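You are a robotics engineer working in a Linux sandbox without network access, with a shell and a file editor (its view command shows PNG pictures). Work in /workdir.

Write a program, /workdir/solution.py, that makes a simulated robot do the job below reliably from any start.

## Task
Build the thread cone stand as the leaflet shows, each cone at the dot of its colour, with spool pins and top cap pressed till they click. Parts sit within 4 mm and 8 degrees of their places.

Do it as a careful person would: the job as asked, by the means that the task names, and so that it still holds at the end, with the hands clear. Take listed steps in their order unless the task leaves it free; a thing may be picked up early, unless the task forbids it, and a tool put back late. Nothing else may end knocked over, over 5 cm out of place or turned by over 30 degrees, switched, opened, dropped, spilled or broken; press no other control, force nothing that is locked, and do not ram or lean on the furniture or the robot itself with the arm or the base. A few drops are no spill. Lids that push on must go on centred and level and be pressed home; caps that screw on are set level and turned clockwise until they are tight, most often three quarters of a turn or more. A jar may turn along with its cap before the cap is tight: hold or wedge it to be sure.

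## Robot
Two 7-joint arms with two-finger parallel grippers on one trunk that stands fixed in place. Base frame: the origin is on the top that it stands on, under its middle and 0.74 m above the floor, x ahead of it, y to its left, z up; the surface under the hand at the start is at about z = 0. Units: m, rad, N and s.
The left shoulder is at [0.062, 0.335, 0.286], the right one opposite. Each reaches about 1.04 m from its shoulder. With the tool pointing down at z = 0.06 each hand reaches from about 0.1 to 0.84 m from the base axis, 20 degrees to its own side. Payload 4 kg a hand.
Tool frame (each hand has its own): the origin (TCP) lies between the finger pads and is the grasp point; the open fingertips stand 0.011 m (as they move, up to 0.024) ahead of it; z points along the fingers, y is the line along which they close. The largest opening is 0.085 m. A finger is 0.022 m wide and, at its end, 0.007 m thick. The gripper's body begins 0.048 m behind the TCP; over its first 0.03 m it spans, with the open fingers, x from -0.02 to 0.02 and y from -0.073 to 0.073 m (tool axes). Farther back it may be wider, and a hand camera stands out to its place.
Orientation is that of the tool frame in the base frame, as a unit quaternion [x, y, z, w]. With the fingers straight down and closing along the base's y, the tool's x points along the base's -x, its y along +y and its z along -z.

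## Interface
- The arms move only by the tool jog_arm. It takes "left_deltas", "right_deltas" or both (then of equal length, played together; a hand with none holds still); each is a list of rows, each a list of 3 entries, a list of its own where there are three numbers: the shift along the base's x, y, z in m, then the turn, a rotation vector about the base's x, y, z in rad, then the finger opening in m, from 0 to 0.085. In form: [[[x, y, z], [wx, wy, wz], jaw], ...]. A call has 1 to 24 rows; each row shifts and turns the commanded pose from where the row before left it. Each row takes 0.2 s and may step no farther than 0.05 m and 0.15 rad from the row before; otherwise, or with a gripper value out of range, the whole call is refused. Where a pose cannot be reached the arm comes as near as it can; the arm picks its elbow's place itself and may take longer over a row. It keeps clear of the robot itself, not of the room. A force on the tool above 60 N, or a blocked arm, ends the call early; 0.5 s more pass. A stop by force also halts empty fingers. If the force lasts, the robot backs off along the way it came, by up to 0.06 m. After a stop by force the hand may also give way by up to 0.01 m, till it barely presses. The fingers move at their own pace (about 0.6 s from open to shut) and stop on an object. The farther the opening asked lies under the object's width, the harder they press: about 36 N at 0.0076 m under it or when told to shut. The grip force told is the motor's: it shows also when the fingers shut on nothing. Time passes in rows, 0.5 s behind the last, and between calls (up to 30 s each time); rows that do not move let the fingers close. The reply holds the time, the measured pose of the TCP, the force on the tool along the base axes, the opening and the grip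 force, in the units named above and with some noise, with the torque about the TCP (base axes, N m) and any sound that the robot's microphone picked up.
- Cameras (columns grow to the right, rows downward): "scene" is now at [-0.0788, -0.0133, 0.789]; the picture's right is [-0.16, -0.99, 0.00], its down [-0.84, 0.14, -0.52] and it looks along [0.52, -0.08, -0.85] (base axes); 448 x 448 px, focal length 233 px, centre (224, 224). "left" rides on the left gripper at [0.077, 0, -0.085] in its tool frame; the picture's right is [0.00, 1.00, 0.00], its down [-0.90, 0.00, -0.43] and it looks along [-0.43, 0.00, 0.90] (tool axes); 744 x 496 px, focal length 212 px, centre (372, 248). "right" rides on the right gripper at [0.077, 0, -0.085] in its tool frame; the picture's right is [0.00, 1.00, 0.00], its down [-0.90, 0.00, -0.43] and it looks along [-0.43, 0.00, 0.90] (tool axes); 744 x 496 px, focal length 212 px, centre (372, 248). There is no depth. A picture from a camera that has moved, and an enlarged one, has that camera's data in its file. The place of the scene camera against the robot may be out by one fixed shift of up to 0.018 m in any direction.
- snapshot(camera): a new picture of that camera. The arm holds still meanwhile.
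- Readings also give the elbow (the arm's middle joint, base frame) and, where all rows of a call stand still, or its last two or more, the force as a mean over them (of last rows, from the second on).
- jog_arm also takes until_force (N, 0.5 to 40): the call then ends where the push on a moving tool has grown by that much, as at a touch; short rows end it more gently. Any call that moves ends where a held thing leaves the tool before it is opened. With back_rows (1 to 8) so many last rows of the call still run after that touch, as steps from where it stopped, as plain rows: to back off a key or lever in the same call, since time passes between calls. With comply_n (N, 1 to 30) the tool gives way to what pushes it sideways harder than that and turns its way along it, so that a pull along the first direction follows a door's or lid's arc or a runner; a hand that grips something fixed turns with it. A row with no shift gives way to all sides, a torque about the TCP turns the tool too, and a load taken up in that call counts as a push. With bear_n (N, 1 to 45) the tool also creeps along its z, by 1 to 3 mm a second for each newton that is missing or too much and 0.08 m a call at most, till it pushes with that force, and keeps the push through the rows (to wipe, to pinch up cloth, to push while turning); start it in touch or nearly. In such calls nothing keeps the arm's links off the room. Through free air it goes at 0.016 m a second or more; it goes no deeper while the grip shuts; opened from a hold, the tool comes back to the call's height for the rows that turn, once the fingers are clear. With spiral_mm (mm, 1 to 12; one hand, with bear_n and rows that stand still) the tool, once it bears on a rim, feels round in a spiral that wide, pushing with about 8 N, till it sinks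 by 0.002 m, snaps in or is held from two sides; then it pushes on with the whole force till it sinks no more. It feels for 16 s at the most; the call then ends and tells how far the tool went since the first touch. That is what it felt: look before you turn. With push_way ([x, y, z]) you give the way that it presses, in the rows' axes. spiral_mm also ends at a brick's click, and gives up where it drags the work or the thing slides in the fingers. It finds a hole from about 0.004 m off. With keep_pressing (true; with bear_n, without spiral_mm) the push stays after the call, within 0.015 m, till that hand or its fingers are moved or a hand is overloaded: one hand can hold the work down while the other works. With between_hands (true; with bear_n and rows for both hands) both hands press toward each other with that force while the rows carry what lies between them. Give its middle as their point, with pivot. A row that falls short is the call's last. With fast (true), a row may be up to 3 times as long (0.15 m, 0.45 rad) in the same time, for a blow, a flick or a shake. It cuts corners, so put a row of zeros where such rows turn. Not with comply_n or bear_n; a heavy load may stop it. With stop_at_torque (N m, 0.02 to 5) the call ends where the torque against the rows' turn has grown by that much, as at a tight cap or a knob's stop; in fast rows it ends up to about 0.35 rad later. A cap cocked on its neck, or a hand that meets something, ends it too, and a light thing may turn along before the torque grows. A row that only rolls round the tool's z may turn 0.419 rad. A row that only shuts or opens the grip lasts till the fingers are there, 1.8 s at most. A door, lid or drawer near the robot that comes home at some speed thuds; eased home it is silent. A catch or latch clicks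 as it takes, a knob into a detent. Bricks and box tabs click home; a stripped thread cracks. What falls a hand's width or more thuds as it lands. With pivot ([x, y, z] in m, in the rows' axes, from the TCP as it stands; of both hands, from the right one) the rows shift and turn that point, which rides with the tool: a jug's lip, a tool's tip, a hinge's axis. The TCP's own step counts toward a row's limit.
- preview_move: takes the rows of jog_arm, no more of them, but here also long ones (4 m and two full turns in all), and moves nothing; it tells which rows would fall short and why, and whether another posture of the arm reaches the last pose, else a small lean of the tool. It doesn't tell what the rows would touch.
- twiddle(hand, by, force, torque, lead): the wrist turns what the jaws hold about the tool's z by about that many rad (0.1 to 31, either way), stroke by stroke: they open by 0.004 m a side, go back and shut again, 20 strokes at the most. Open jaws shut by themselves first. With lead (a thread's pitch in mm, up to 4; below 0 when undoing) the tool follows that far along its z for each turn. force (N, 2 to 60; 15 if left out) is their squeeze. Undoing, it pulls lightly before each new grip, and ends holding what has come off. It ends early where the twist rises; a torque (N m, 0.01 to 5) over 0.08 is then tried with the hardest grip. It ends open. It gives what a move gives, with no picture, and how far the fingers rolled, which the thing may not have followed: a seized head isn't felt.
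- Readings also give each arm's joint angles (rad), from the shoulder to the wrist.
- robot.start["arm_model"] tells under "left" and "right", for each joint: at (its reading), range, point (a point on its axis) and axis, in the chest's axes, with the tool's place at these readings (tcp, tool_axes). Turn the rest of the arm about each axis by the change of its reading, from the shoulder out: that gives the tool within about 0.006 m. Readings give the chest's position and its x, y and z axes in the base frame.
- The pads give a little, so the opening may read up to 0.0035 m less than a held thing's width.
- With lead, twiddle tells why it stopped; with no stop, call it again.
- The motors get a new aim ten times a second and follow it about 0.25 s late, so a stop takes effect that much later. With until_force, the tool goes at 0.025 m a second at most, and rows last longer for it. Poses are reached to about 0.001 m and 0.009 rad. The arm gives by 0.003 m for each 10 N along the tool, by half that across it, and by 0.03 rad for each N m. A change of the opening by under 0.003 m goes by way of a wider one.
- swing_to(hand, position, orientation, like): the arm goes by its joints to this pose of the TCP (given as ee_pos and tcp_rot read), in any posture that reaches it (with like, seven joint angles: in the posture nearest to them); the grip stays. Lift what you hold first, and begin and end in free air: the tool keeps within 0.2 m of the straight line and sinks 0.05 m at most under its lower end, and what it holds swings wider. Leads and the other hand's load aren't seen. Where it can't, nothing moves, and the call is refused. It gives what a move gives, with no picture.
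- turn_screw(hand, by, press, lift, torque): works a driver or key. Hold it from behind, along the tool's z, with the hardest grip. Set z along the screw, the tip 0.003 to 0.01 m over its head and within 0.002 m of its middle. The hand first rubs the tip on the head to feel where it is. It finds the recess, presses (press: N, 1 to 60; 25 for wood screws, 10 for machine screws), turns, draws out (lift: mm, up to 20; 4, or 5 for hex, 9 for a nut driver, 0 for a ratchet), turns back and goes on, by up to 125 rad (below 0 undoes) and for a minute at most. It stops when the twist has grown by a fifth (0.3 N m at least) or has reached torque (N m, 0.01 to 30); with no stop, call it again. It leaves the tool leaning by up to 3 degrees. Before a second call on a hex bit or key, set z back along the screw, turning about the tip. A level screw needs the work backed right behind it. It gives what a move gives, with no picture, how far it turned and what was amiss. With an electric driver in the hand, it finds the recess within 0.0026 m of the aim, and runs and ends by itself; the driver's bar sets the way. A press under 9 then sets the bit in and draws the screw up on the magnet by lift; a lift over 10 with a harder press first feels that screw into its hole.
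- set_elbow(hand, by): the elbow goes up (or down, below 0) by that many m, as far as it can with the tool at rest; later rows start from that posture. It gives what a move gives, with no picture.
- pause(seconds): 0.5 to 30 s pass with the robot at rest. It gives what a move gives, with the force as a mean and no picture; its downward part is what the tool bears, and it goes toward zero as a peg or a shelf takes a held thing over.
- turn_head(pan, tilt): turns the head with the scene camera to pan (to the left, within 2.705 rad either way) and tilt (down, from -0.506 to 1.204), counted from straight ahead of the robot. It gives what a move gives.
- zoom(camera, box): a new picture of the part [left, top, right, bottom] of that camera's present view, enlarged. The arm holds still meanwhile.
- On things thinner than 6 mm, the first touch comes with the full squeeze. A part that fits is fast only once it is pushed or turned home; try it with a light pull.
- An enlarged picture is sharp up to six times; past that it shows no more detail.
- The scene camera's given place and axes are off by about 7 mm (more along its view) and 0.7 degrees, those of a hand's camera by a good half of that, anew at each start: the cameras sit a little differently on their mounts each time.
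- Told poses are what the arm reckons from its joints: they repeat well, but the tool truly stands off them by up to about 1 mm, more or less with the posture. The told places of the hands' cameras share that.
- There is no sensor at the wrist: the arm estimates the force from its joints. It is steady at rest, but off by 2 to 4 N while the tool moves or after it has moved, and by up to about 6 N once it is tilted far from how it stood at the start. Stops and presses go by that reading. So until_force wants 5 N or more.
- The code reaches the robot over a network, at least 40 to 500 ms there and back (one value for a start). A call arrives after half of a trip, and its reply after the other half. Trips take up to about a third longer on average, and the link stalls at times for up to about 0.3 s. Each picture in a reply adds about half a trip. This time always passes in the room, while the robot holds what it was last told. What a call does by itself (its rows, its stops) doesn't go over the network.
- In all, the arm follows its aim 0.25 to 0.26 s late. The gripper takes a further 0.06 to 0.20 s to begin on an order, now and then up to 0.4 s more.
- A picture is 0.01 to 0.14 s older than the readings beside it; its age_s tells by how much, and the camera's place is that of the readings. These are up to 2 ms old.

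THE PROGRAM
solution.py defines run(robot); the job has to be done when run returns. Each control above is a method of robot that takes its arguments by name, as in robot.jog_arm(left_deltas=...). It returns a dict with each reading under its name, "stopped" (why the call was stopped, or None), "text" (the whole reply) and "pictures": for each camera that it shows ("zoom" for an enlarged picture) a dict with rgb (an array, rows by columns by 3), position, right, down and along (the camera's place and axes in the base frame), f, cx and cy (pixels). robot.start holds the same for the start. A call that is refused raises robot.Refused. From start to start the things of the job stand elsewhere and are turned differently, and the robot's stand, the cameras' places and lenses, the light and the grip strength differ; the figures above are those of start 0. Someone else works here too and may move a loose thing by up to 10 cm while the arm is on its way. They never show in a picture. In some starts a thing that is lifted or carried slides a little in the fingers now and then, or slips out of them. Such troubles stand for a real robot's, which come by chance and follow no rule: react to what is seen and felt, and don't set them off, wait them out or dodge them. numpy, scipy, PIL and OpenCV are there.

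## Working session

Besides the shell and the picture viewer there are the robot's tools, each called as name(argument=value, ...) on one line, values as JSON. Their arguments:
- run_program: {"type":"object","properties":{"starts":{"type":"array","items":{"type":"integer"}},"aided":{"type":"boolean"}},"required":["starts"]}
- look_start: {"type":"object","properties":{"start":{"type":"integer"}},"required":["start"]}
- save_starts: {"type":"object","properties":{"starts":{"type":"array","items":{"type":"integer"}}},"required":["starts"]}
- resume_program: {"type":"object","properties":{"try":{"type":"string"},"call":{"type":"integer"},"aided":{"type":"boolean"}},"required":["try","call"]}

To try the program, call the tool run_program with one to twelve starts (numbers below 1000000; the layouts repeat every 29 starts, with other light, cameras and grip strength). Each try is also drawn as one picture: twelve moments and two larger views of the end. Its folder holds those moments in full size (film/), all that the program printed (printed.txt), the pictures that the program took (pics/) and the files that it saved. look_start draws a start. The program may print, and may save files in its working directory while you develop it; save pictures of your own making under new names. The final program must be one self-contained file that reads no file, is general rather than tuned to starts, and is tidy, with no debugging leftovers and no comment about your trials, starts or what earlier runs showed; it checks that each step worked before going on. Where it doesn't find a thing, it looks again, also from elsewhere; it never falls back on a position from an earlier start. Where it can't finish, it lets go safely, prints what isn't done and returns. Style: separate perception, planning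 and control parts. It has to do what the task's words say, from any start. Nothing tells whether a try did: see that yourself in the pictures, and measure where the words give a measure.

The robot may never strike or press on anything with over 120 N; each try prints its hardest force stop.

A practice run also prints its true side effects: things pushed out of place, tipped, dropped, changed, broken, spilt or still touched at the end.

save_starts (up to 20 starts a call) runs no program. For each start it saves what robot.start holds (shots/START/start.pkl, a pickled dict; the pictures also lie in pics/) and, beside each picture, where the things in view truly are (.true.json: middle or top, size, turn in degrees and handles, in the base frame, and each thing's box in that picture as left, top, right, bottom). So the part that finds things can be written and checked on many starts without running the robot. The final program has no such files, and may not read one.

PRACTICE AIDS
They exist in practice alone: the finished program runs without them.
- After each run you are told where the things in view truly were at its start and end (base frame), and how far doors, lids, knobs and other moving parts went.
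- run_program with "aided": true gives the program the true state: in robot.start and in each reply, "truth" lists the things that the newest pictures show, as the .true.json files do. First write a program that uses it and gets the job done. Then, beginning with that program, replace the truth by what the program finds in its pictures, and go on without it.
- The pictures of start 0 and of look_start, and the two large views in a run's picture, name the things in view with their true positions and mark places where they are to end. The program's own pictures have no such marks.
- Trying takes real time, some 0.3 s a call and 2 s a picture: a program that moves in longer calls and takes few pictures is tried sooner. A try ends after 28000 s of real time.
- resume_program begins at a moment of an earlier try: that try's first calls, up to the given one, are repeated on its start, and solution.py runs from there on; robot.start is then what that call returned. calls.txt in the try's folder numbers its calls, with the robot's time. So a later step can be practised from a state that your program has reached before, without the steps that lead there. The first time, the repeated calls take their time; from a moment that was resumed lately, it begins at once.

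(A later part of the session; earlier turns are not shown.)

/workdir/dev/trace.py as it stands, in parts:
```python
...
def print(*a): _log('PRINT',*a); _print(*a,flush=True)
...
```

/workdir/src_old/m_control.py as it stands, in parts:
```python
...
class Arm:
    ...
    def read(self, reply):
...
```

```bash
cd /workdir; for s in 8 9; do echo ---- $s; grep -n -m1 -A22 "== STEP top cap" runs/020_start$s/log.txt | cut -c1-200; grep "survey cpu\|put_plate" runs/020_start$s/log.txt; done; cat src/g_bench.py; cat dev/ksim.py dev/kall.sh
```

```text
---- 8
223:[751s c418] == STEP top cap 0
224-[751s c418]   choose top cap(0.129,-0.336,0.010 T0 r0.83)  right cost 4.8 pitch 45 tooltilt 45 open 0.042 hold [-16.2   0.   26.2]  cpu 0.7
225-[751s c418]   look right [ 0.129 -0.336  0.013]
226-[751s c418]   park left
227-[770s c427]   inspected v107 top cap(0.128,-0.335,0.010 T0 r0.86) cpu 0.2
228-[770s c427]   choose top cap(0.128,-0.335,0.010 T0 r0.86) insp right cost 4.4 pitch 45 tooltilt 45 open 0.042 hold [-16.2   0.   26.2]  cpu 0.6
229-[774s c431]    fit refit top cap v109 d [-1.4 -0.1  0.3] rot [ 0. -0.  0.] sup 0.43 shown 1.00
230-[783s c435]   take True width 0.0221 q [ 0.   0.8  0.   2.3 -0.   0.8  0. ]
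231-[785s c436]    set_elbow right [0.3499, -0.3331, 0.5909] [ 0.   0.8  0.   2.3 -0.   0.8  0. ]
232-[786s c437] PRINT Trouble: the right arm finds no way.
233-[786s c437] == STEP top cap 0
234-[788s c438]    set_elbow right [0.3499, -0.3331, 0.5909] [ 0.   0.8  0.   2.3 -0.   0.8  0. ]
235-[790s c439]   set_down right
236-[791s c440]    set_elbow right [0.3499, -0.3331, 0.5909] [ 0.   0.8  0.   2.3 -0.   0.8  0. ]
237-[791s c440]   set_down right
238-[793s c441]    set_elbow right [0.3499, -0.3331, 0.5909] [ 0.   0.8  0.   2.3 -0.   0.8  0. ]
239-[793s c441] PRINT Trouble: the right arm finds no way.
240-[793s c441] == STEP top cap 0
241-[796s c442]    set_elbow right [0.3499, -0.3331, 0.5909] [ 0.   0.8  0.   2.3 -0.   0.8  0. ]
242-[798s c443]   set_down right
243-[799s c444]    set_elbow right [0.3499, -0.3331, 0.5909] [ 0.   0.8  0.   2.3 -0.   0.8  0. ]
244-[799s c444]   set_down right
245-[801s c445]    set_elbow right [0.3499, -0.3331, 0.5909] [ 0.   0.8  0.   2.3 -0.   0.8  0. ]
[9s c15]   put_plate [ 0.321  -0.1222  0.006 ] -1.5729
[75s c59]   put_plate [ 0.332  -0.1199  0.006 ] -1.5737
[75s c59]   put_plate [ 0.332  -0.1199  0.006 ] -1.5737
[75s c59] survey cpu 11.9 board [ 0.3563 -0.1211  0.    ] -1.562 scene [ 9.2 29.9 15.3] ['yellow cone', 'red cone', 'green cone', 'blue cone']
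---- 9
216:[657s c411] == STEP top cap 0
217-[657s c411]   choose top cap(0.098,-0.231,0.011 T90 r0.75)  right cost 6.3 pitch 55 tooltilt 38 open 0.042 hold [-22.3   0.   18.3] STAGE cpu 2.6
218-[657s c411]   look right [ 0.097 -0.228  0.011]
219-[665s c415]   inspected v108 top cap(0.097,-0.232,0.010 T0 r0.75) cpu 0.2
220-[665s c415]   choose top cap(0.097,-0.232,0.010 T0 r0.75) insp right cost 2.7 pitch 35 tooltilt 35 open 0.042 hold [-4.8  0.  27.4]  cpu 0.7
221-[672s c419]    fit refit top cap v110 d [-0.5 -0.3 -0.4] rot [ 0.  -0.1  0. ] sup 0.60 shown 1.00
222-[679s c423]   take True width 0.022 q [ 0.9  0.7 -0.5  2.4  0.4  0.8 -0.4]
223-[680s c424] PRINT Trouble: the right arm finds no way.
224-[680s c424] == STEP top cap 0
225-[681s c425]   set_down right
226-[681s c425]   set_down right
227-[681s c425] PRINT Trouble: the right arm finds no way.
228-[681s c425] == STEP top cap 0
229-[682s c426]   set_down right
230-[682s c426]   set_down right
231-[682s c426] PRINT Trouble: the right arm finds no way.
232-[682s c426] == STEP top cap 0
233-[684s c427]   set_down right
234-[684s c427]   set_down right
235-[684s c427] PRINT Trouble: the right arm finds no way.
236-[684s c427] == STEP top cap 0
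237-[685s c428]   set_down right
238-[685s c428]   set_down right
[9s c15]   put_plate [ 0.344  -0.0139  0.006 ] -1.5792
[73s c53]   put_plate [ 0.3308 -0.0205  0.006 ] -1.5696
[73s c53]   put_plate [ 0.3308 -0.0205  0.006 ] -1.5696
[73s c53] survey cpu 12.6 board [ 0.3557 -0.0214  0.    ] -1.569 scene [19.  52.7  7.1] ['yellow cone', 'red cone', 'green cone', 'blue cone']
SURE = 0.6


@dataclass(eq=False)
class Thing:
    """A part on the table; its state is loose, racked or seated. Setbacks holds, by arm and pitch,
    the added cost of the grips that have failed on it."""
    kind: Kind
    pose: Pose
    state: str = "loose"
    rating: float = 1.0
    scale: float = 0.0
    inspected: bool = False
    staged: int = 0
    setbacks: Counter = field(default_factory=Counter)

    @property
    def body(self):
        return self.kind.shape, self.pose

    @property
    def middle(self):
        return self.pose.to_world(self.kind.shape.middle)


def refit(view, thing, screens):
    """A close fit of a thing whose pose is well known."""
    spin = 0 if thing.kind.round and abs(thing.pose.axis[2]) > 0.8 else min(0.03, 0.0015 / thing.kind.shape.radius)
    return fit_shape(*thing.body, [view], [0.002, 0.002, 0.0003, 0.003, 0.003, spin], screens=screens)


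def fit_slim(view, load, pose, axes, pivot):
    """Fits a slim part between the fingers by its ends. Its slide along itself hardly shows and is left
    to be felt; a wide tip is looked for only once it has failed to go in."""
    kind, tips = load.kind, np.linspace(-0.18, 0.18, 19) if load.setbacks else [0.0]
    fits = [fit_shape(kind.shape.ends, pose.turned_about(pivot, rot(tip * axes[:, 1])), [view],
                      [0.0017, 0.0004, 0.0002, 0, 0.012, 0], axes, pivot) for tip in tips]
    best = max(fits, key=lambda fit: fit.support - 0.5 * angle_of(fit.pose.R @ pose.R.T))
    return fit_shape(kind.shape, best.pose, [view], [0, 0.0003, 0, 0.003, 0, 0.006 * (not kind.round)], axes, pivot)


def fit_held(view, load, tool):
    """Fits a part between the fingers, which may have slid down or tipped from the pose at which they
    took it."""
    kind, pose, pivot, closing = load.kind, tool @ load.taken, tool.to_world(0.012 * Z), tool.R[:, 1]
    down = -unit(Z - closing * closing[2])
    axes = np.c_[np.cross(closing, down), closing, down]
    if kind.slim:
        return fit_slim(view, load, pose, axes, pivot)
    fits = [fit_shape(kind.shape, pose.shifted(slide * down), [view], [0.0007, 0.0005, 0.0012, 0.004, 0.012, 0.006], axes, pivot)
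            for slide in np.arange(0, 0.026, 0.002)]
    fits += [fit_shape(kind.shape, start, [view], [0.002, 0.0005, 0.004, 0.004, 0.08, 0.02], axes, pivot)
             for start in (pose, pose.shifted(0.01 * down))]

    def merit(fit):
        tipped, slid = angle_of(fit.pose.R @ pose.R.T) > 0.035, np.linalg.norm(fit.pose.p - pose.p) > 0.003
        return fit.support - 0.05 * tipped - 0.04 * slid + 0.02 * (fit is fits[0])

    return max(fits, key=merit)


class Bench:
    """What is known of the things on the table."""

    def __init__(self, board, plate):
        self.things, self.seated, self.ghosts = [], {}, []
        self.missing = LOOSE_PARTS + RACKED_PARTS
        self.lost_at = None
        self.board = board
        self.put_plate(plate)

    def put_plate(self, plate):
        """Takes a new pose of the plate, which carries the seated parts along."""
        for thing in self.seated.values():
            thing.pose = plate @ self.plate.inverse() @ thing.pose
        self.plate = plate
        self.ground = Relief([(BOARD, self.board), (PLATE, plate)], 0.0)

    def wall_gap(self, points):
        return WALL_Y - self.board.to_local(points)[..., 1]

    def on_table(self, points):
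        local = self.board.to_local(points)[..., :2]
        return ((local > TABLE_LOW) & (local < TABLE_HIGH)).all(axis=-1) & (points[..., 0] > -0.03)

    def stand_gap(self, points):
        """How far the points are from the plate's row of holes, seen from above."""
        x, y, _ = np.moveaxis(self.plate.to_local(points), -1, 0)
        return np.hypot((np.abs(x) - HOLES_X[-1]).clip(0), y)

    def slots(self, kind):
        """The poses of the rack's slots for a slim part."""
        row, z = (PIN_SLOTS, PIN_SLOT_FLOOR) if kind is PIN else (MAST_SLOTS, MAT_TOP)
        return [self.board @ Pose([x, RACK_Y, z]) for x in row]

    def measure_board(self, guess, views):
        """Fits the board, and notes the pins and masts in its rack, these in the order that fits better."""
        starts = [upright(guess.p, yaw) for yaw in (guess.yaw, self.plate.yaw)]
        self.board = max((fit_shape(BOARD, start, views, [0.004, 0.004, 0, 0, 0, 0.008], screens=[(PLATE, self.plate)])
                          for start in starts), key=lambda fit: fit.support).pose
        self.put_plate(self.plate)

        def support(masts):
            return sum(fit_shape(kind.shape, slot, [view], [0.002, 0.002, 0.0005, 0, 0, 0]).support
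                       for kind, slot in zip(masts, self.slots(LOWER_MAST)) for view in views)

        masts = max(itertools.permutations((LOWER_MAST, UPPER_MAST)), key=support)
        for kind, slot in zip((PIN,) * 4 + masts, self.slots(PIN) + self.slots(LOWER_MAST)):
            self.things.append(Thing(kind, slot, "racked", inspected=True))

    def bodies(self, without=None):
        return [(BOARD, self.board), (LEAFLET, self.board), (PLATE, self.plate)] + [
            thing.body for thing in self.things if thing is not without]

    def seat(self, step):
        """The pose at which the step's part ends: in line with the part that it goes on."""
        seat = self.plate @ Pose([step.x, 0, step.z])
        return Pose(self.seated[step.on].pose.p, seat.R).at_height(seat.p[2]) if step.on else seat

    def target(self, step):
        """The body that takes up the step's part."""
        if not step.on:
            return PLATE, self.plate
        below = self.seated[step.on]
        return BAR_WITH_PEG if below.kind is BAR else below.kind.shape, below.pose

    def note_seated(self, step, pose):
        self.seated[step] = Thing(step.kind, pose, "seated")
        self.things.append(self.seated[step])
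        self.missing.remove(step.kind)

    def note_unseated(self, step):
        thing = self.seated.pop(step)
        self.things.remove(thing)
        self.missing.append(step.kind)
        self.lost_at = thing.middle

    def after(self, steps):
        """The bench as it will be once the steps are done."""
        later = copy.copy(self)
        later.things, later.seated, later.missing = list(self.things), dict(self.seated), list(self.missing)
        for step in steps:
            for thing in later.free(step.kind)[:1]:
                later.forget(thing)
            later.note_seated(step, later.seat(step))
        return later

    def free(self, kind):
        """The likeliest sightings of the kind's parts that are yet to be built in."""
        found = sorted((t for t in self.things if t.kind is kind and t.state != "seated"), key=lambda t: -t.rating)
        return found[:self.missing.count(kind)]

    def unseen(self):
        """The kinds of which some part has not been seen well."""
        return {kind for kind in self.missing
                if sum(t.rating > SURE or t.inspected for t in self.free(kind)) < self.missing.count(kind)}

    def forget(self, thing, ghost=False):
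        """Drops a thing; a ghost is a place that only looked like it."""
        self.things.remove(thing)
        if ghost:
            self.ghosts.append(thing)

    def open_to(self, view, kind):
        """A test of which places in the view a loose part of the kind may be seen at."""
        others = [t.body for t in self.things if t.state != "loose" or t.kind is not kind and t.rating > SURE]
        walls = [(LEAFLET, self.board), (POST, Pose()), (COLUMNS, Pose())]

        def wanted(spots):
            on_table = self.on_table(spots)
            on_table[on_table] = view.shows(spots[on_table], others + walls, margin=0)
            return on_table

        return wanted, others

    def update(self, view, kinds=()):
        """Drops the loose parts that are gone from the view, and looks in it for those of the given
        kinds and for all that are not known well."""
        kinds = set(kinds)
        for thing in [t for t in self.things if t.state == "loose" and not t.kind.slim]:
            corners, screens = thing.pose.to_world(thing.kind.shape.corners), self.bodies(thing)[1:]
            if view.scale(thing.middle) * thing.kind.width > 13 and view.shows(corners, screens).mean() > 0.8:
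                if match_colour(view, thing.kind, thing.pose, 0.012)[0] < 0.15:
                    self.forget(thing)
                    kinds.add(thing.kind)
                    self.lost_at = thing.middle if thing.rating > SURE else self.lost_at
        for kind in sorted(kinds | self.unseen(), key=lambda k: (-k.shape.radius, k.name)):
            if kind.slim and self._back_in_rack(view, kind):
                continue
            wanted, others = self.open_to(view, kind)
            for sighting in sight_parts(view, kind, self.ground, others, wanted):
                if not kind.slim or self._plausible(kind, sighting.pose, others):
                    self._merge(Thing(kind, sighting.pose, "loose", sighting.rating, sighting.scale))
            self._prune()
        if not self.unseen():
            self.lost_at = None

    def _back_in_rack(self, view, kind):
        """Looks whether a slim part has fallen back into one of the empty slots."""
        spread = [0.0005, 0.0005, 0, 0.03, 0.03, 0.1 * (not kind.round)]
        for slot in self.slots(kind):
            empty = all(np.linalg.norm(t.pose.p - slot.p) > 0.005 for t in self.things if t.state == "racked")
            if empty and view.scale(slot.p) * kind.width > 5.5:
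                fit = fit_shape(kind.shape, slot, [view], spread, pivot=slot.p, screens=self.open_to(view, kind)[1])
                if fit.support + match_colour(view, kind, fit.pose, 0)[0] > 0.95:
                    self.things.append(Thing(kind, fit.pose, "racked", inspected=True))
                    return True
        return False

    def _plausible(self, kind, pose, others):
        """Whether a part can be at the pose; the plate's edges look like slim parts that lie there."""
        points = pose.to_world(kind.shape.surface)
        overlap = max(-shape.distance(place.to_local(points)).min() for shape, place in others + [(PLATE, self.plate)])
        if not kind.slim:
            return overlap < 0.005
        off_edge = PLATE.solids[0].distance(self.plate.to_local(points) * [1, 1, 0] + PLATE_TOP / 2 * Z)
        return overlap < 0.002 and np.abs(off_edge).mean() > 0.0075

    def _prune(self):
        """Drops the doubtful sightings that lie within a better one, or are one too many of their kind."""
        for thing in sorted(self.things, key=lambda t: t.rating):
            if thing.state == "loose" and not thing.inspected:
                within = any(other.rating > thing.rating and
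                             other.kind.shape.distance(other.pose.to_local(thing.middle)) < 0.3 * thing.kind.width
                             for other in self.things)
                if within or thing.rating < SURE and thing not in self.free(thing.kind):
                    self.forget(thing)

    def _merge(self, new):
        def close(thing):
            reach = 0.5 * new.kind.width + 0.5 * new.kind.shape.radius
            return thing.kind is new.kind and np.linalg.norm(thing.middle - new.middle) < reach

        if new.rating < 0.65 and any(map(close, self.ghosts)):
            return
        old = next((t for t in self.things if t.state == "loose" and close(t)), None)
        if old is None:
            self.things.append(new)
        elif old.inspected and np.linalg.norm(old.middle - new.middle) < 0.008:
            return
        elif new.rating + 0.1 * np.log(new.scale / old.scale) > old.rating or new.rating > 0.7:
            old.pose, old.rating, old.scale, old.inspected = new.pose, new.rating, new.scale, False

    def inspect(self, view, thing):
        """Measures a loose thing in a close view; it counts as inspected if it is really there."""
        kind = thing.kind
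        wanted, others = self.open_to(view, kind)
        sightings = sight_parts(view, kind, self.ground, others, wanted, tries=6)
        sightings = [s for s in sightings if np.linalg.norm(s.pose.p - thing.pose.p) < 2.2 * kind.shape.radius]
        sightings.append(fit_part(view, kind, thing.pose, [(thing.pose, 0.016)], others))
        best = max(sightings, key=lambda s: s.rating)
        if kind.slim and best.pose.tilt > 0.8:
            sightings += [fit_part(view, kind, pose, [(pose, 0.004)], others) for pose in end_for_end(kind, best.pose)]
        thing.pose, thing.rating, thing.scale = max(sightings, key=lambda s: s.rating)
        whole = view.frames(thing.pose.to_world(kind.shape.corners)).all()
        thing.inspected = whole and thing.rating > (0.45 if kind.slim else 0.5) and self._plausible(kind, thing.pose, others)


class Eyes:
    """Takes pictures and keeps what is known of each camera."""

    def __init__(self, robot, arms):
        self.robot, self.arms = robot, arms
        self.mounts = {}
        self.lenses = {name: View(picture) for name, picture in robot.start["pictures"].items()}
        self.mat = {name: mat_colour(view.rgb) for name, view in self.lenses.items()}

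    def take(self, camera, points=None):
        """A view from the camera, enlarged to the points where there are some."""
        if points is None:
            picture = self.robot.snapshot(camera=camera)["pictures"][camera]
            self.lenses[camera] = View(picture)
        else:
            picture = self.robot.zoom(camera=camera, box=self._box(camera, points))["pictures"]["zoom"]
        view = View(picture, self.mounts.get(camera, Pose()), [(POST, Pose())])
        for side, arm in self.arms.items():
            view.screens += [(finger_shape(max(round(arm.width * 1000) - 1, 0)), arm.pose)]
            view.screens += [] if side == camera else [(WRIST, arm.pose), (arm.chain.links(arm.joints), Pose())]
        colour = mat_colour(view.rgb)
        if colour is not None and (points is None or self.mat[camera] is None):
            self.mat[camera] = colour
        view.masks = colour_masks(view, self.mat["scene"] if self.mat[camera] is None else self.mat[camera])
        return view

    def _box(self, camera, points):
        lens = self.lenses[camera]
        lens.pose = self.arms[camera].pose @ CAMERA if camera in self.arms else lens.told
        lens.pose = lens.pose @ self.mounts.get(camera, Pose())
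        pixels = lens.project(points).clip(0, lens.size)
        low, high = pixels.min(axis=0), pixels.max(axis=0)
        half = lens.size / 2 * np.clip(((high - low) / lens.size).max(), 1 / 6, 1)
        middle = np.clip((low + high) / 2, half, lens.size - half)
        return np.r_[middle - half, middle + half].tolist()


def around(shape, pose, margin):
    corners = pose.to_world(shape.corners)
    return np.concatenate([corners + margin * d for d in (X, -X, Y, -Y)])


"""kinematic dry run with true poses: ksim.py START [-v]"""
exec(open('/workdir/dev/lib.py').read())
def truth(s):
    T={}
    for c in ('scene','left','right'):
        for t in json.load(open(f'/workdir/shots/{s}/pics/000_{c}.true.json'))['things']: T[(t['name'],tuple(t['centre']))]=t
    return list(T.values())
import time
s=int(sys.argv[1]); V='-v' in sys.argv
d=pickle.load(open(f'/workdir/shots/{s}/start.pkl','rb')); T=truth(s)
pins=np.array(sorted([t['centre'] for t in T if t['name']=='spool pin'])); masts={t['name']:np.array(t['centre']) for t in T if t['name'].endswith('r mast')}
ref=[t for t in T if t['name']=='lower mast'][0]; yaw=np.radians(ref['yaw'])
board=upright((masts['lower mast']+masts['upper mast'])/2*[1,1,0],yaw)@Pose([0,-RACK_Y,0])
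plate=board@Pose([0,-0.025,MAT_TOP])
NAMES={'cone holder':HOLDER,'mast joiner':JOINER,'thread guide bar':BAR,'top cap':CAP,**{c+' thread cone':CONES[c] for c in COLOURS}}
bench=Bench(board,plate)
for k,slot in zip((PIN,)*4+(LOWER_MAST,UPPER_MAST),bench.slots(PIN)+bench.slots(LOWER_MAST)): bench.things.append(Thing(k,slot,'racked',inspected=True))
for t in T:
    k=NAMES.get(t['name'])
    if k:
        R=rot(Z*np.radians(t['yaw']))@rot(Y*np.radians(t['tilt'] if t['tilt']>30 else 0))
        bench.things.append(Thing(k,resting(k.shape,R,np.array(t['centre']),bench.ground),scale=1000))
rng=np.random.default_rng(s+int(os.environ.get('SEED',0)))
if s==-1: bench.things.append(Thing(CAP,resting(CAP.shape,rot(Z*0.7)@rot(Y*np.pi/2),np.array([0.147,-0.37,0]),bench.ground),scale=1000))
for k in list(LOOSE_PARTS):
    while len(bench.free(k))<LOOSE_PARTS.count(k):
        p=board.to_world([rng.uniform(-.38,.38),rng.uniform(-.3,.15),0]); P=resting(k.shape,rot(Z*rng.uniform(0,6)),p,bench.ground)
        if P.p[2]<0.007 and p[0]>0.12 and COLUMNS.distance(p)>0.035 and min(t.kind.shape.distance(t.pose.to_local(P.p+0.005*Z)) for t in bench.things)>0.05 and PLATE.distance(plate.to_local(P.p))>0.05:
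            bench.things.append(Thing(k,P,scale=1000)); V and print('made up',k.name,p)
S=dict(t=0,calls=0,wall=9,arms=9,hit=9,notes=[],elbow=0)
def note(*a):
    x=' '.join(map(str,a))
    if x not in S['notes']: S['notes'].append(x)
    V and print('   !',x)
class Fake:
    class Refused(Exception): pass
    start=d
    def __init__(r):
        r.ch={a:Chain(d['arm_model'][a],Pose(d['chest position'],np.array(d['chest axes']).T)) for a in('left','right')}
        r.q={a:np.array(d[a+'_joint angles']) for a in r.ch}; r.w={a:0.085 for a in r.ch}; r.aim={a:r.tool(a) for a in r.ch}
    def tool(r,a): return r.ch[a].forward(r.q[a][None])[0][0]
    def reply(r,text='',stopped=None):
        o=dict(text=text,stopped=stopped); S['calls']+=1; S['t']+=0.8
        for a in r.ch:
            t=r.tool(a); o.update({a+'_ee_pos':t.p,a+'_tcp_rot':Rotation.from_matrix(t.R).as_quat(),a+'_gripper_width':r.w[a],a+'_joint angles':r.q[a]})
        return o
    def step(r,a,q,aim):
        ch=r.ch[a]; q=q[None].copy()
        for _ in range(8):
            e,g,_=ch._linearised(q,aim.flat()); J=g[0].T; dq=np.linalg.pinv(J,1e-3)@e[0]
            out=(q[0]+dq<ch.limits[:,0])|(q[0]+dq>ch.limits[:,1])
            if out.any(): dq=np.linalg.pinv(J*~out,1e-3)@e[0]
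            q=(q+dq.clip(-.3,.3)).clip(*ch.limits.T)
            if np.abs(e).max()<1e-5: break
        return q[0],gap(ch.forward(q)[0][0],aim)
    def preview_move(r,**k):
        (key,rows),=k.items(); a=key.split('_')[0]; q,aim=r.q[a],r.aim[a]; S['calls']+=1; S['t']+=0.3
        for sh,tu,w in rows:
            nxt=Pose(aim.p+sh,rot(tu)@aim.R)
            for P in straight(aim,nxt): q,e=r.step(a,q,P)
            aim=nxt
            if e>0.003: V and print('   preview fails',q.round(2)); return dict(text='short')
        return dict(text='every row is in reach')
    def check(r,a):
        arm=b.eyes.arms[a]; t=r.tool(a); J={x:r.ch[x].forward(r.q[x][None])[1][0] for x in r.ch}
        def line(x): 
            j=np.r_[J[x][[1,3,5]],[r.tool(x).p]]; return np.concatenate([np.linspace(j[i],j[i+1],8) for i in range(3)])
        g=bench.wall_gap(J[a][3:]).min(); S['wall']=min(S['wall'],g)
        S['arms']=min(S['arms'],np.linalg.norm(line('left')[:,None]-line('right'),axis=2).min())
        pts=t.to_world(hand_points(millimetres(r.w[a])))
        S['wall']=min(S['wall'],bench.wall_gap(pts).min()+0.05)
        for sh,P in bench.bodies()[1:]:
            if np.linalg.norm(P.to_world(sh.middle)-t.p)<sh.radius+0.5:
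                h=min(sh.distance(P.to_local(pts)).min(),sh.distance(P.to_local(line(a)[:16])).min()-0.05)
                if h<-0.001: note('hit',a,P.p.round(2),S.get('step'))
    def jog_arm(r,until_force=None,**k):
        (key,rows),=k.items(); a=key.split('_')[0]; arm=b.eyes.arms[a]
        assert 1<=len(rows)<=24
        for sh,tu,w in rows:
            assert np.linalg.norm(sh)<=0.05 and np.linalg.norm(tu)<=0.15 and 0<=w<=0.085,(sh,tu,w)
            r.aim[a]=Pose(r.aim[a].p+sh,rot(tu)@r.aim[a].R); r.q[a],e=r.step(a,r.q[a],r.aim[a]); S['t']+=max(0.2,np.linalg.norm(sh)/0.025*bool(until_force))
            r.w[a]=max(w,S['kind'].width) if w==0 else w
            if e>0.003: r.aim[a]=r.tool(a); note('short',a,r.q[a].round(1),S.get('step')); return r.reply(stopped='out of reach')
            r.check(a)
        return r.reply()
    def set_elbow(r,hand,by):
        q,ok,_=r.ch[hand].solve(r.tool(hand).flat()); S['elbow']+=1; S['t']+=2
        if gap(r.ch[hand].forward(q)[0][0],r.tool(hand))<0.002: r.q[hand]=q[0]
        return r.reply()
    def swing_to(r,hand,position,orientation,like):
        r.q[hand]=np.array(like); note('swing',hand); return r.reply()
    def turn_head(r,**k): return r.reply()
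class DummyView:
    def shows(s,p,*a,**k): return np.ones(len(p),bool)
    def scale(s,p): return np.full(len(p),1000)
Eyes.take=lambda s,c,p=None:DummyView()
Bench.update=lambda *a:None
def _insp(b_,v,t): t.inspected=True; return True
Bench.inspect=_insp
fit_shape=lambda shape,pose,*a,**k:Fit(pose,0.8,0.8)
fit_held=lambda v,l,t:Fit(t@l.taken,0.8,0.8)
find_plate=lambda v:(plate,list(COLOURS)); calibrate=lambda z,p:(Pose(),plate)
DummyView.told=Pose()
Builder.press_home=lambda b_,a,f:setattr(a,'clicked',True)
_feel=Arm.feel; Arm.feel=lambda a,p,f,st=0.004:_feel(a,p.shifted(0.005*Z*bool(a.load)),f,st)
_take=Builder.take
def take(b_,t,ways):
    S['kind']=ways[0].hold; r=_take(b_,t,ways); w=ways[0]; a=w.arm
    S['log'].append(f'{t.kind.name.split()[-1][:3]}{a.side[0].upper()}{np.degrees(np.pi-a.load.held.tilt):.0f}'+'t'*(w.hold.opening-w.hold.width<0.015)+'x'*int(abs(w.hold.pose.p[0])>0.03) if r else 'FAIL'); V and print('take',th(t),a.side,round(w.cost,1),S['log'][-1]); return r
Builder.take=take; S['log']=[]
_sd=Builder.set_down; Builder.set_down=lambda *a:(S['log'].append('stage'),_sd(*a))
_in=Builder.install; Builder.install=lambda b_,st:(S.update(step=st.kind.name),V and print('==',st.kind.name,round(S['t'])),_in(b_,st))
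def survey(b):
    for arm in b.arms: arm.raise_elbow(); arm.go(raised(arm),0.04)
    b.bench=bench; b.steps=leaflet_steps(list(rng.permutation(COLOURS)))
    for arm in b.arms: arm.wall_gap=bench.wall_gap
    for arm in b.by_nearness(plate.p,b.arms)[::-1]:
        try: b.calibrate(arm)
        except Trouble as t: print('Trouble',t)
Builder.survey=survey
if __name__=='__main__':
    b=Builder(Fake())
    try: b.build()
    except Trouble as t: print('Stopped',t)
    b.finish()
    print(s,f"t {S['t']:.0f} calls {S['calls']} elb {S['elbow']} wall {S['wall']:.3f} arms {S['arms']:.3f} cpu {time.process_time():.0f}",*S['log'],S['notes'][:5])
#!/bin/bash
cd /workdir/dev; mkdir -p k; printf '%s\n' "$@" | OMP_NUM_THREADS=1 OPENBLAS_NUM_THREADS=1 xargs -P2 -I{} sh -c 'timeout 280 python3 ksim.py {} > k/{}.txt 2>&1'
for s in "$@"; do grep -v "is built" k/$s.txt | uniq | tail -6 | cut -c1-420; done
```

```bash
cd /workdir; cat src/a_head.py src/b_geometry.py src/c_shapes.py
```

```text
"""Builds the thread cone stand of the leaflet.

The file has five parts: geometry (poses, solids, the parts' shapes), perception (pictures to
poses), planning (reach, clearance, choice of grasps), control (the arms) and the job itself.
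Lengths are in metres and angles in radians; poses are in the base frame unless named otherwise.
"""
import contextlib
import copy
import functools
import itertools
from collections import Counter, namedtuple
from dataclasses import dataclass, field

import cv2
import numpy as np
from scipy.ndimage import maximum_filter1d
from scipy.optimize import least_squares
from scipy.spatial import ConvexHull
from scipy.spatial.transform import Rotation

# ======================================================================================
# Geometry
# ======================================================================================

X, Y, Z = np.eye(3)


def unit(v):
    return np.asarray(v, float) / np.maximum(np.linalg.norm(v, axis=-1, keepdims=True), 1e-12)


def rot(rotvec):
    return Rotation.from_rotvec(rotvec).as_matrix()


def rotvec_of(matrix):
    return Rotation.from_matrix(matrix).as_rotvec()


def angle_of(matrix):
    return np.arccos(np.clip((np.trace(matrix, axis1=-2, axis2=-1) - 1) / 2, -1, 1))


def rot_between(a, b):
    """The least rotation that takes the unit vector a to the unit vector b."""
    axis = np.cross(a, b)
    return rot(unit(axis) * np.arctan2(np.linalg.norm(axis), a @ b))


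def wrap(angle, period=2 * np.pi):
    return (angle + period / 2) % period - period / 2


def compass(count, span=2 * np.pi):
    return np.arange(count) * span / count


class Pose:
    """A place p and an orientation R, whose columns are the frame's axes; or an array of them."""

    def __init__(self, p=(0, 0, 0), R=np.eye(3)):
        p, R = np.asarray(p, float), np.asarray(R, float)
        batch = np.broadcast_shapes(p.shape[:-1], R.shape[:-2])
        self.p, self.R = np.broadcast_to(p, batch + (3,)), np.broadcast_to(R, batch + (3, 3))

    def __matmul__(self, other):
        return Pose(self.p + (self.R @ other.p[..., None])[..., 0], self.R @ other.R)

    def __getitem__(self, index):
        return Pose(self.p[index], self.R[index])

    def __iter__(self):
        return (self[i] for i in range(len(self.p)))

    def flat(self):
        return Pose(self.p.reshape(-1, 3), self.R.reshape(-1, 3, 3))

    def inverse(self):
        back = self.R.swapaxes(-1, -2)
        return Pose(-(back @ self.p[..., None])[..., 0], back)

    def to_world(self, points):
        return np.asarray(points) @ self.R.swapaxes(-1, -2) + (self.p[..., None, :] if self.p.ndim > 1 else self.p)

    def to_local(self, points):
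        return (np.asarray(points) - self.p) @ self.R

    def shifted(self, by):
        return Pose(self.p + by, self.R)

    def at_height(self, z):
        return self.shifted(np.multiply.outer(z - self.p[..., 2], Z))

    def turned_about(self, point, turn):
        return Pose(point + turn @ (self.p - point), turn @ self.R)

    @property
    def axis(self):
        return self.R[..., 2]

    @property
    def tilt(self):
        return np.arccos(np.clip(self.R[..., 2, 2], -1, 1))

    @property
    def yaw(self):
        return np.arctan2(self.R[..., 1, 0], self.R[..., 0, 0])


def stack(poses):
    poses = [pose.flat() for pose in poses]
    return Pose(np.concatenate([pose.p for pose in poses]), np.concatenate([pose.R for pose in poses]))


def upright(p, yaw=0.0):
    return Pose(p, rot(np.multiply.outer(yaw, Z)))


def circle(radius, z, count=24, centre=(0, 0)):
    a = compass(count)
    return np.c_[centre[0] + radius * np.cos(a), centre[1] + radius * np.sin(a), np.full(count, z)]


def rectangle(hx, hy, z, centre=(0, 0)):
    return np.array([[centre[0] + sx * hx, centre[1] + sy * hy, z]
                     for sx, sy in ((-1, -1), (1, -1), (1, 1), (-1, 1))])


def outline(corners):
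    """The sides of a closed polygon, as pairs of end points."""
    return list(zip(corners, np.roll(corners, -1, axis=0)))


class Solid:
    """A convex body, with the straight edges, rims and cone walls that show in a picture."""

    def __init__(self, corners, lines=(), rings=(), walls=()):
        self.corners = np.asarray(corners, float)
        hull = ConvexHull(self.corners)
        self.planes, self.triangles = np.unique(hull.equations.round(7), axis=0), self.corners[hull.simplices]
        self.lines, self.rings, self.walls = list(lines), list(rings), list(walls)

    def distance(self, points):
        """A lower bound of each point's distance from the body; below 0 inside it."""
        return (points @ self.planes[:, :3].T + self.planes[:, 3]).max(axis=-1)

    def hides(self, points, eye, skin):
        """Whether the body, grown by skin, lies between each point and the eye."""
        start = points @ self.planes[:, :3].T + self.planes[:, 3] - skin
        slope = (eye - points) @ self.planes[:, :3].T
        cross = -start / np.where(np.abs(slope) < 1e-12, 1e-12, slope)
        enter = np.where(slope < 0, cross, 0).max(axis=-1).clip(0)
        leave = np.where(slope >= 0, cross, 1).min(axis=-1).clip(None, 1)
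        return enter < leave

    def surface(self, spacing):
        """Points spread over the surface; corners come first."""
        count = int(np.ptp(self.corners, axis=0).max() / spacing * 1.5) + 1
        shares = np.array([(i, j, count - i - j) for i in range(count + 1) for j in range(count + 1 - i)]) / count
        points = np.r_[self.corners, (shares @ self.triangles).reshape(-1, 3)]
        return points[np.unique(np.rint(points / spacing), axis=0, return_index=True)[1]]


def block(hx, hy, z0, z1, centre=(0, 0)):
    low, high = rectangle(hx, hy, z0, centre), rectangle(hx, hy, z1, centre)
    return Solid(np.r_[low, high], lines=outline(low) + outline(high) + list(zip(low, high)))


def turned(profile, rims=(0, -1), count=24):
    """A convex body of revolution from (radius, z) pairs; rims lists the ones with a sharp edge."""
    return Solid(np.concatenate([circle(r, z, count) for r, z in profile]),
                 rings=[(*profile[i], 0, 0) for i in rims], walls=list(zip(profile, profile[1:])))


def prism(half_x, profile):
    return Solid([(x, y, z) for x in (-half_x, half_x) for y, z in profile])


def rod(a, b, radius):
    """A thick straight piece with rounded ends."""
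    ball = np.concatenate([circle(0.7, -0.7, 4), circle(1, 0, 8), circle(0.7, 0.7, 4), [Z, -Z]]) * radius
    return Solid(np.r_[ball + a, ball + b])


class Shape:
    """A rigid thing: solids and marks (circles and lines on their faces), z up from its foot."""

    def __init__(self, solids, rings=(), lines=()):
        self.solids = solids
        self.rings = [r for s in solids for r in s.rings] + list(rings)
        self.lines = [line for s in solids for line in s.lines] + list(lines)
        self.walls = [w for s in solids for w in s.walls]
        self.corners = np.concatenate([s.corners for s in solids])
        self.height = self.corners[:, 2].max()
        self.middle = Z * self.height / 2
        self.radius = np.linalg.norm(self.corners - self.middle, axis=1).max()

    def surface(self):
        return np.concatenate([s.surface(0.005) for s in self.solids])

    def ends(self):
        """The shape with only those of its edges that run across its axis."""
        shape = copy.copy(self)
        shape.walls, shape.lines = [], [(a, b) for a, b in self.lines if a[2] == b[2]]
        return shape

    def edges(self, eye, spacing):
        """Points along the edges that show from the eye (own frame), and their directions."""
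        lines = list(self.lines)
        for (r0, z0), (r1, z1) in self.walls:
            cosine = (r0 + (r1 - r0) * (eye[2] - z0) / (z1 - z0)) / max(np.hypot(*eye[:2]), 1e-9)
            if abs(cosine) < 1:
                for a in np.arctan2(eye[1], eye[0]) + np.array([-1, 1]) * np.arccos(cosine):
                    out = np.array([np.cos(a), np.sin(a), 0])
                    lines.append((r0 * out + z0 * Z, r1 * out + z1 * Z))
        points, directions = [], []
        for a, b in lines:
            count = int(np.clip(np.linalg.norm(b - a) / spacing, 2, 40))
            points.append(a + np.outer((np.arange(count) + 0.7) / (count + 0.4), b - a))
            directions.append(np.tile(unit(b - a), (count, 1)))
        for r, z, x, y in self.rings:
            ring = circle(r, z, int(np.clip(2 * np.pi * r / spacing, 12, 90)), (x, y))
            points.append(ring)
            directions.append(np.cross(Z, ring - [x, y, z]) / r)
        points, directions = np.concatenate(points), np.concatenate(directions)
        shown = ~self.hides(points, eye, -0.00005)
        return points[shown], directions[shown]

    def hides(self, points, eye, skin):
        return np.any([s.hides(points, eye, skin) for s in self.solids], axis=0)

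    def distance(self, points):
        return np.min([s.distance(points) for s in self.solids], axis=0)


class Relief:
    """The height of what stands on each spot of the table; bodies are (shape, pose) pairs."""

    CORNER, EXTENT = np.array([-0.3, -1.0]), np.array([1.6, 2.0])

    def __init__(self, bodies, margin, floor=0.0):
        self.cell = max(0.0015, margin / 4)
        self.heights = np.full((self.EXTENT / self.cell).astype(int), floor + margin, np.float32)
        for shape, pose in bodies:
            for solid in shape.solids:
                self._raise(solid, pose, margin)

    def _index(self, points):
        return np.rint((points[..., :2] - self.CORNER) / self.cell).astype(int).clip(0, np.add(self.heights.shape, -1))

    def _raise(self, solid, pose, margin):
        corners = pose.to_world(solid.corners)
        low, high = self._index(corners.min(axis=0) - margin), self._index(corners.max(axis=0) + margin) + 1
        x, y = (self.CORNER[i] + self.cell * np.arange(low[i], high[i]) for i in (0, 1))
        normals = solid.planes[:, :3] @ pose.R.T
        rise = np.where(np.abs(normals[:, 2]) < 1e-6, 1e-6, normals[:, 2])
        z = (margin - solid.planes[:, 3] + normals @ pose.p
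             - x[:, None, None] * normals[:, 0] - y[:, None] * normals[:, 1]) / rise
        top = np.minimum(z[..., rise > 0].min(axis=-1), corners[:, 2].max() + margin)
        patch = self.heights[low[0]:high[0], low[1]:high[1]]
        np.maximum(patch, np.where(top > z[..., rise < 0].max(axis=-1), top, 0), out=patch)

    def under(self, points):
        index = self._index(points)
        return self.heights[index[..., 0], index[..., 1]]

    def lack(self, points):
        """How far each set of points must rise to be clear; below 0 where it is."""
        return (self.under(points) - points[..., 2]).max(axis=-1)


COLOURS = ("yellow", "red", "green", "blue")

# The project board, a pink mat with a rack: x runs along the rack, y points to the leaflet.
MAT_TOP = 0.006
MAT_HALF = (0.336, 0.195)
RACK_Y = 0.095
PIN_SLOTS, MAST_SLOTS = (-0.125, -0.075, 0.075, 0.125), (-0.025, 0.025)
PIN_SLOT_FLOOR = 0.013
BOARD = Shape([block(*MAT_HALF, 0, MAT_TOP)]
              + [block(half, 0.018, MAT_TOP - 0.001, 0.0265, (side * x, RACK_Y))
                 for half, x in ((0.02, 0.025), (0.046, 0.097)) for side in (-1, 1)])
LEAFLET = Shape([prism(0.215, [(0.2, 0), (0.352, 0.27), (0.365, 0.27), (0.4, 0)])])

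# The table round the board, and the wall that it stands against.
TABLE_LOW, TABLE_HIGH = np.array([-0.7, -0.45]), np.array([0.57, 0.4])
WALL_Y = 0.425
WALL = Shape([block(1.3, 0.2, 0, 1.4, (0, WALL_Y + 0.2))])

# The base plate: its origin is under the mast socket, x runs along the row of holes and y points
# away from the coloured dots.
PLATE_TOP, SOCKET_TOP = 0.018, 0.044
HOLES_X = (-0.118, -0.048, 0.048, 0.118)
DOTS_Y, DOT_RADIUS = -0.039, 0.006
PLATE = Shape([block(0.155, 0.044, 0, PLATE_TOP, (0, -0.004)), block(0.012, 0.012, PLATE_TOP - 0.001, SOCKET_TOP)],
              rings=[(r, PLATE_TOP, x, y) for x in HOLES_X for r, y in ((0.003, 0), (DOT_RADIUS, DOTS_Y))],
              lines=outline(rectangle(0.0063, 0.0063, SOCKET_TOP)))

BAR_SOLIDS = [block(0.132, 0.008, 0.0001, 0.0099), block(0.012, 0.011, 0, 0.01)]
BAR_EYELETS = [(r, z, x, 0) for x in HOLES_X for r in (0.0027, 0.0056) for z in (0, 0.01)]
BAR_WITH_PEG = Shape(BAR_SOLIDS + [turned([(0.003, 0.009), (0.003, 0.0173), (0.0019, 0.0187)], rims=(2,))],
                     rings=BAR_EYELETS)


@dataclass(eq=False)
class Kind:
    """A sort of part.

    The fingers may hold it between the heights of zone and aim at the height grip, where it is
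    width thick. It looks the same in so many turns round its axis, and upside down if two_ended;
    on its side its axis dips by slope. Slim parts come in the rack. The first solid of its shape is
    of the material. Spare grips are (x, width) pairs, off its axis.
    """
    name: str
    shape: Shape
    material: str
    width: float
    grip: float
    zone: tuple
    turns: int = 24
    two_ended: bool = False
    slope: float = 0.0
    slim: bool = False
    spare_grips: tuple = ()

    @property
    def round(self):
        return self.turns > 4

    def symmetries(self):
        turns = upright(np.zeros(3), compass(self.turns))
        return stack([turns] + [turns @ Pose(Z * self.shape.height, rot(np.pi * Y))] * self.two_ended)


PIN = Kind("spool pin", Shape([turned([(0.0045, 0.012), (0.0045, 0.0718), (0.003, 0.075)], rims=(0, 2)),
                               turned([(0.003, 0), (0.003, 0.013)], rims=(0,))]),
           "steel", 0.009, 0.056, (0.035, 0.072), slim=True)
HOLDER = Kind("cone holder", Shape([turned([(0.0201, 0), (0.01655, 0.034)])],
                                   rings=[(0.0049, z, 0, 0) for z in (0, 0.034)]),
              "grey", 0.04, 0.019, (0.004, 0.034), slope=0.104)
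CONE_SHAPE = Shape([turned([(0.0262, 0.0069), (0.0295, 0.0126), (0.0215, 0.0957), (0.019, 0.099)], rims=(1, 3)),
                    turned([(0.025, 0), (0.0241, 0.008)], rims=(0,)), turned([(0.0143, 0.0989), (0.0129, 0.112)])],
                   rings=[(0.0099, 0.112, 0, 0)])
CONES = {colour: Kind(colour + " cone", CONE_SHAPE, colour, 0.048, 0.083, (0.05, 0.096), slope=0.096)
         for colour in COLOURS}
LOWER_MAST = Kind("lower mast", Shape([block(0.0058, 0.0058, 0, 0.105)]),
                  "steel", 0.012, 0.086, (0.06, 0.105), turns=4, two_ended=True, slim=True)
JOINER = Kind("mast joiner", Shape([block(0.01, 0.01, 0, 0.048)],
                                   lines=outline(rectangle(0.0064, 0.0064, 0)) + outline(rectangle(0.0064, 0.0064, 0.048))),
              "black", 0.02, 0.034, (0.012, 0.048), turns=4, two_ended=True)
UPPER_MAST = Kind("upper mast", Shape([block(0.0058, 0.0058, 0, 0.0843), block(0.0042, 0.0042, 0.084, 0.0935),
                                       turned([(0.003, 0.093), (0.003, 0.1016), (0.0019, 0.103)], rims=(2,))]),
                  "steel", 0.012, 0.066, (0.04, 0.084), turns=4, slim=True)
BAR = Kind("guide bar", Shape(BAR_SOLIDS, rings=BAR_EYELETS,
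                              lines=outline(rectangle(0.0045, 0.0045, 0)) + outline(rectangle(0.0045, 0.0045, 0.01))),
           "black", 0.022, 0.005, (0, 0.01), turns=2, two_ended=True,
           spare_grips=tuple((x, 0.016) for x in (0.035, 0.06, 0.09, 0.12)))
CAP = Kind("top cap", Shape([turned([(0.011, 0), (0.011, 0.016), (0.01, 0.018), (0.007, 0.02)], rims=(0, 1))],
                            rings=[(0.0032, 0, 0, 0)]),
           "brass", 0.022, 0.010, (0.001, 0.016))
LOOSE_PARTS = [HOLDER] * 4 + list(CONES.values()) + [JOINER, BAR, CAP]
RACKED_PARTS = [PIN] * 4 + [LOWER_MAST, UPPER_MAST]
TALLEST = 0.125

# One step of the leaflet: the part's foot ends at (x, 0, z) in the plate's frame, after sliding
# down by entry; on is the step whose part takes it up, or None for the plate itself.
Step = namedtuple("Step", "kind x z entry on clicks", defaults=(None, False))


def leaflet_steps(dot_colours):
    pins = [Step(PIN, x, 0.006, 0.012, clicks=True) for x in HOLES_X]
    holders = [Step(HOLDER, pin.x, PLATE_TOP, 0.063, pin) for pin in pins]
    cones = [Step(CONES[colour], pin.x, PLATE_TOP, 0.063, pin) for pin, colour in zip(pins, dot_colours)]
    lower = Step(LOWER_MAST, 0, PLATE_TOP, 0.026)
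    joiner = Step(JOINER, 0, 0.101, 0.022, lower)
    upper = Step(UPPER_MAST, 0, 0.127, 0.022, joiner)
    bar = Step(BAR, 0, 0.2115, 0.0185, upper)
    cap = Step(CAP, 0, 0.2215, 0.0087, bar, clicks=True)
    return pins + holders + cones + [lower, joiner, upper, bar, cap]


# The robot's own head post and arm columns.
POST = Shape([turned([(0.046, 0), (0.046, 0.08)], count=12), block(0.078, 0.028, 0.07, 0.115),
              rod([0, 0, 0.1], [-0.08, 0, 0.72], 0.025)])
COLUMNS = Shape([rod([0.06, y, 0], [0.06, y, 0.3], 0.055) for y in (-0.333, 0.333)])


def fingertip_reach(opening):
    """How far the fingertips stand ahead of the TCP."""
    return np.sqrt(0.057 ** 2 - (opening / 2 - 0.006) ** 2) - 0.0328


@functools.lru_cache(maxsize=None)
def finger_shape(millimetres):
    """The pads, their links and the palm in the tool frame, at an opening."""
    gap, tip = millimetres / 2000, fingertip_reach(millimetres / 1000)
    pad = [(gap, tip), (gap + 0.0075, tip), (gap + 0.014, tip - 0.008), (gap + 0.014, tip - 0.0375), (gap, tip - 0.0375)]
    links = [(gap, tip - 0.037), (gap + 0.016, tip - 0.036), (gap + 0.033, tip - 0.046),
             (0.064 + gap / 4, -0.09), (0, -0.1), (0, -0.048)]
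    return Shape([prism(half, [(side * y, z) for y, z in profile])
                  for half, profile in ((0.011, pad), (0.019, links)) for side in (-1, 1)])


WRIST = Shape([turned([(0.045, -0.3), (0.038, -0.22), (0.038, -0.098)], count=12),
               block(0.03, 0.017, -0.12, -0.082, (0.07, 0)), block(0.014, 0.025, -0.122, -0.082, (-0.043, 0)),
               block(0.024, 0.047, -0.17, -0.136, (0.058, 0))])


@functools.lru_cache(maxsize=None)
def hand_points(*openings):
    """Points on the hand in the tool frame, with the fingers at each of the openings (mm)."""
    fingers = [solid.surface(0.007 if i < 2 else 0.014)
               for opening in openings for i, solid in enumerate(finger_shape(opening).solids)]
    return np.concatenate(fingers + [solid.surface(0.02) for solid in WRIST.solids])
```

```bash
cd /workdir; sed -n '415,428p' runs/020_start9/calls.txt | cut -c1-400; cat > dev/t9.py <<'E'
exec(open('/workdir/dev/lib.py').read())
metas,fits=pickle.load(open('/workdir/runs/020_start9/trace.pkl','rb'))[:2]
print(len(metas)); 
for f in fits[-3:]: print(f[0],f[1],f[2],f[3],f[5],f[6])
print(metas[-1]['arms'])
E
python3 dev/t9.py
```

```text
415 665.7 s zoom
416 666.8 s preview_move
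417 672.0 s jog_arm
418 672.1 s snapshot
419 672.4 s zoom
420 673.6 s jog_arm
421 676.4 s jog_arm
422 677.6 s jog_arm
423 679.0 s jog_arm
424 680.0 s jog_arm
425 681.1 s jog_arm
426 682.4 s jog_arm
427 683.7 s jog_arm
428 685.0 s jog_arm
111
106 confirm guide bar [ 0.3318 -0.0197  0.2175] [ 0.3315 -0.0201  0.2176] [[ 0.0012  1.     -0.0004]
 [-1.      0.0012  0.0048]
 [ 0.0048  0.0004  1.    ]]
108 inspect top cap [ 0.0973 -0.2322  0.    ] [ 0.0973 -0.2322  0.    ] [[ 1.      0.      0.0027]
 [ 0.      1.     -0.0003]
 [-0.0027  0.0003  1.    ]]
110 refit top cap [ 0.0973 -0.2322  0.    ] [ 0.0967 -0.2325 -0.0004] [[ 1.     -0.      0.0017]
 [ 0.      1.     -0.0009]
 [-0.0017  0.0009  1.    ]]
{'left': (array([0.6303, 0.7179, 0.7443]), array([[ 0.2637,  0.5665,  0.7807],
       [ 0.1812, -0.8241,  0.5367],
       [ 0.9474, -0.    , -0.3199]]), 0.0853, array([-0.19 ,  0.326,  0.775,  0.773, -0.506,  0.89 ,  0.218])), 'right': (array([ 0.0988, -0.2277,  0.0872]), array([[ 0.2133,  0.9648, -0.154 ],
       [ 0.7908, -0.263 , -0.5527],
       [-0.5737, -0.0039, -0.819 ]]), 0.0415, array([ 0.874,  0.613, -0.518,  2.361,  0.298,  0.885, -0.365]))}
```

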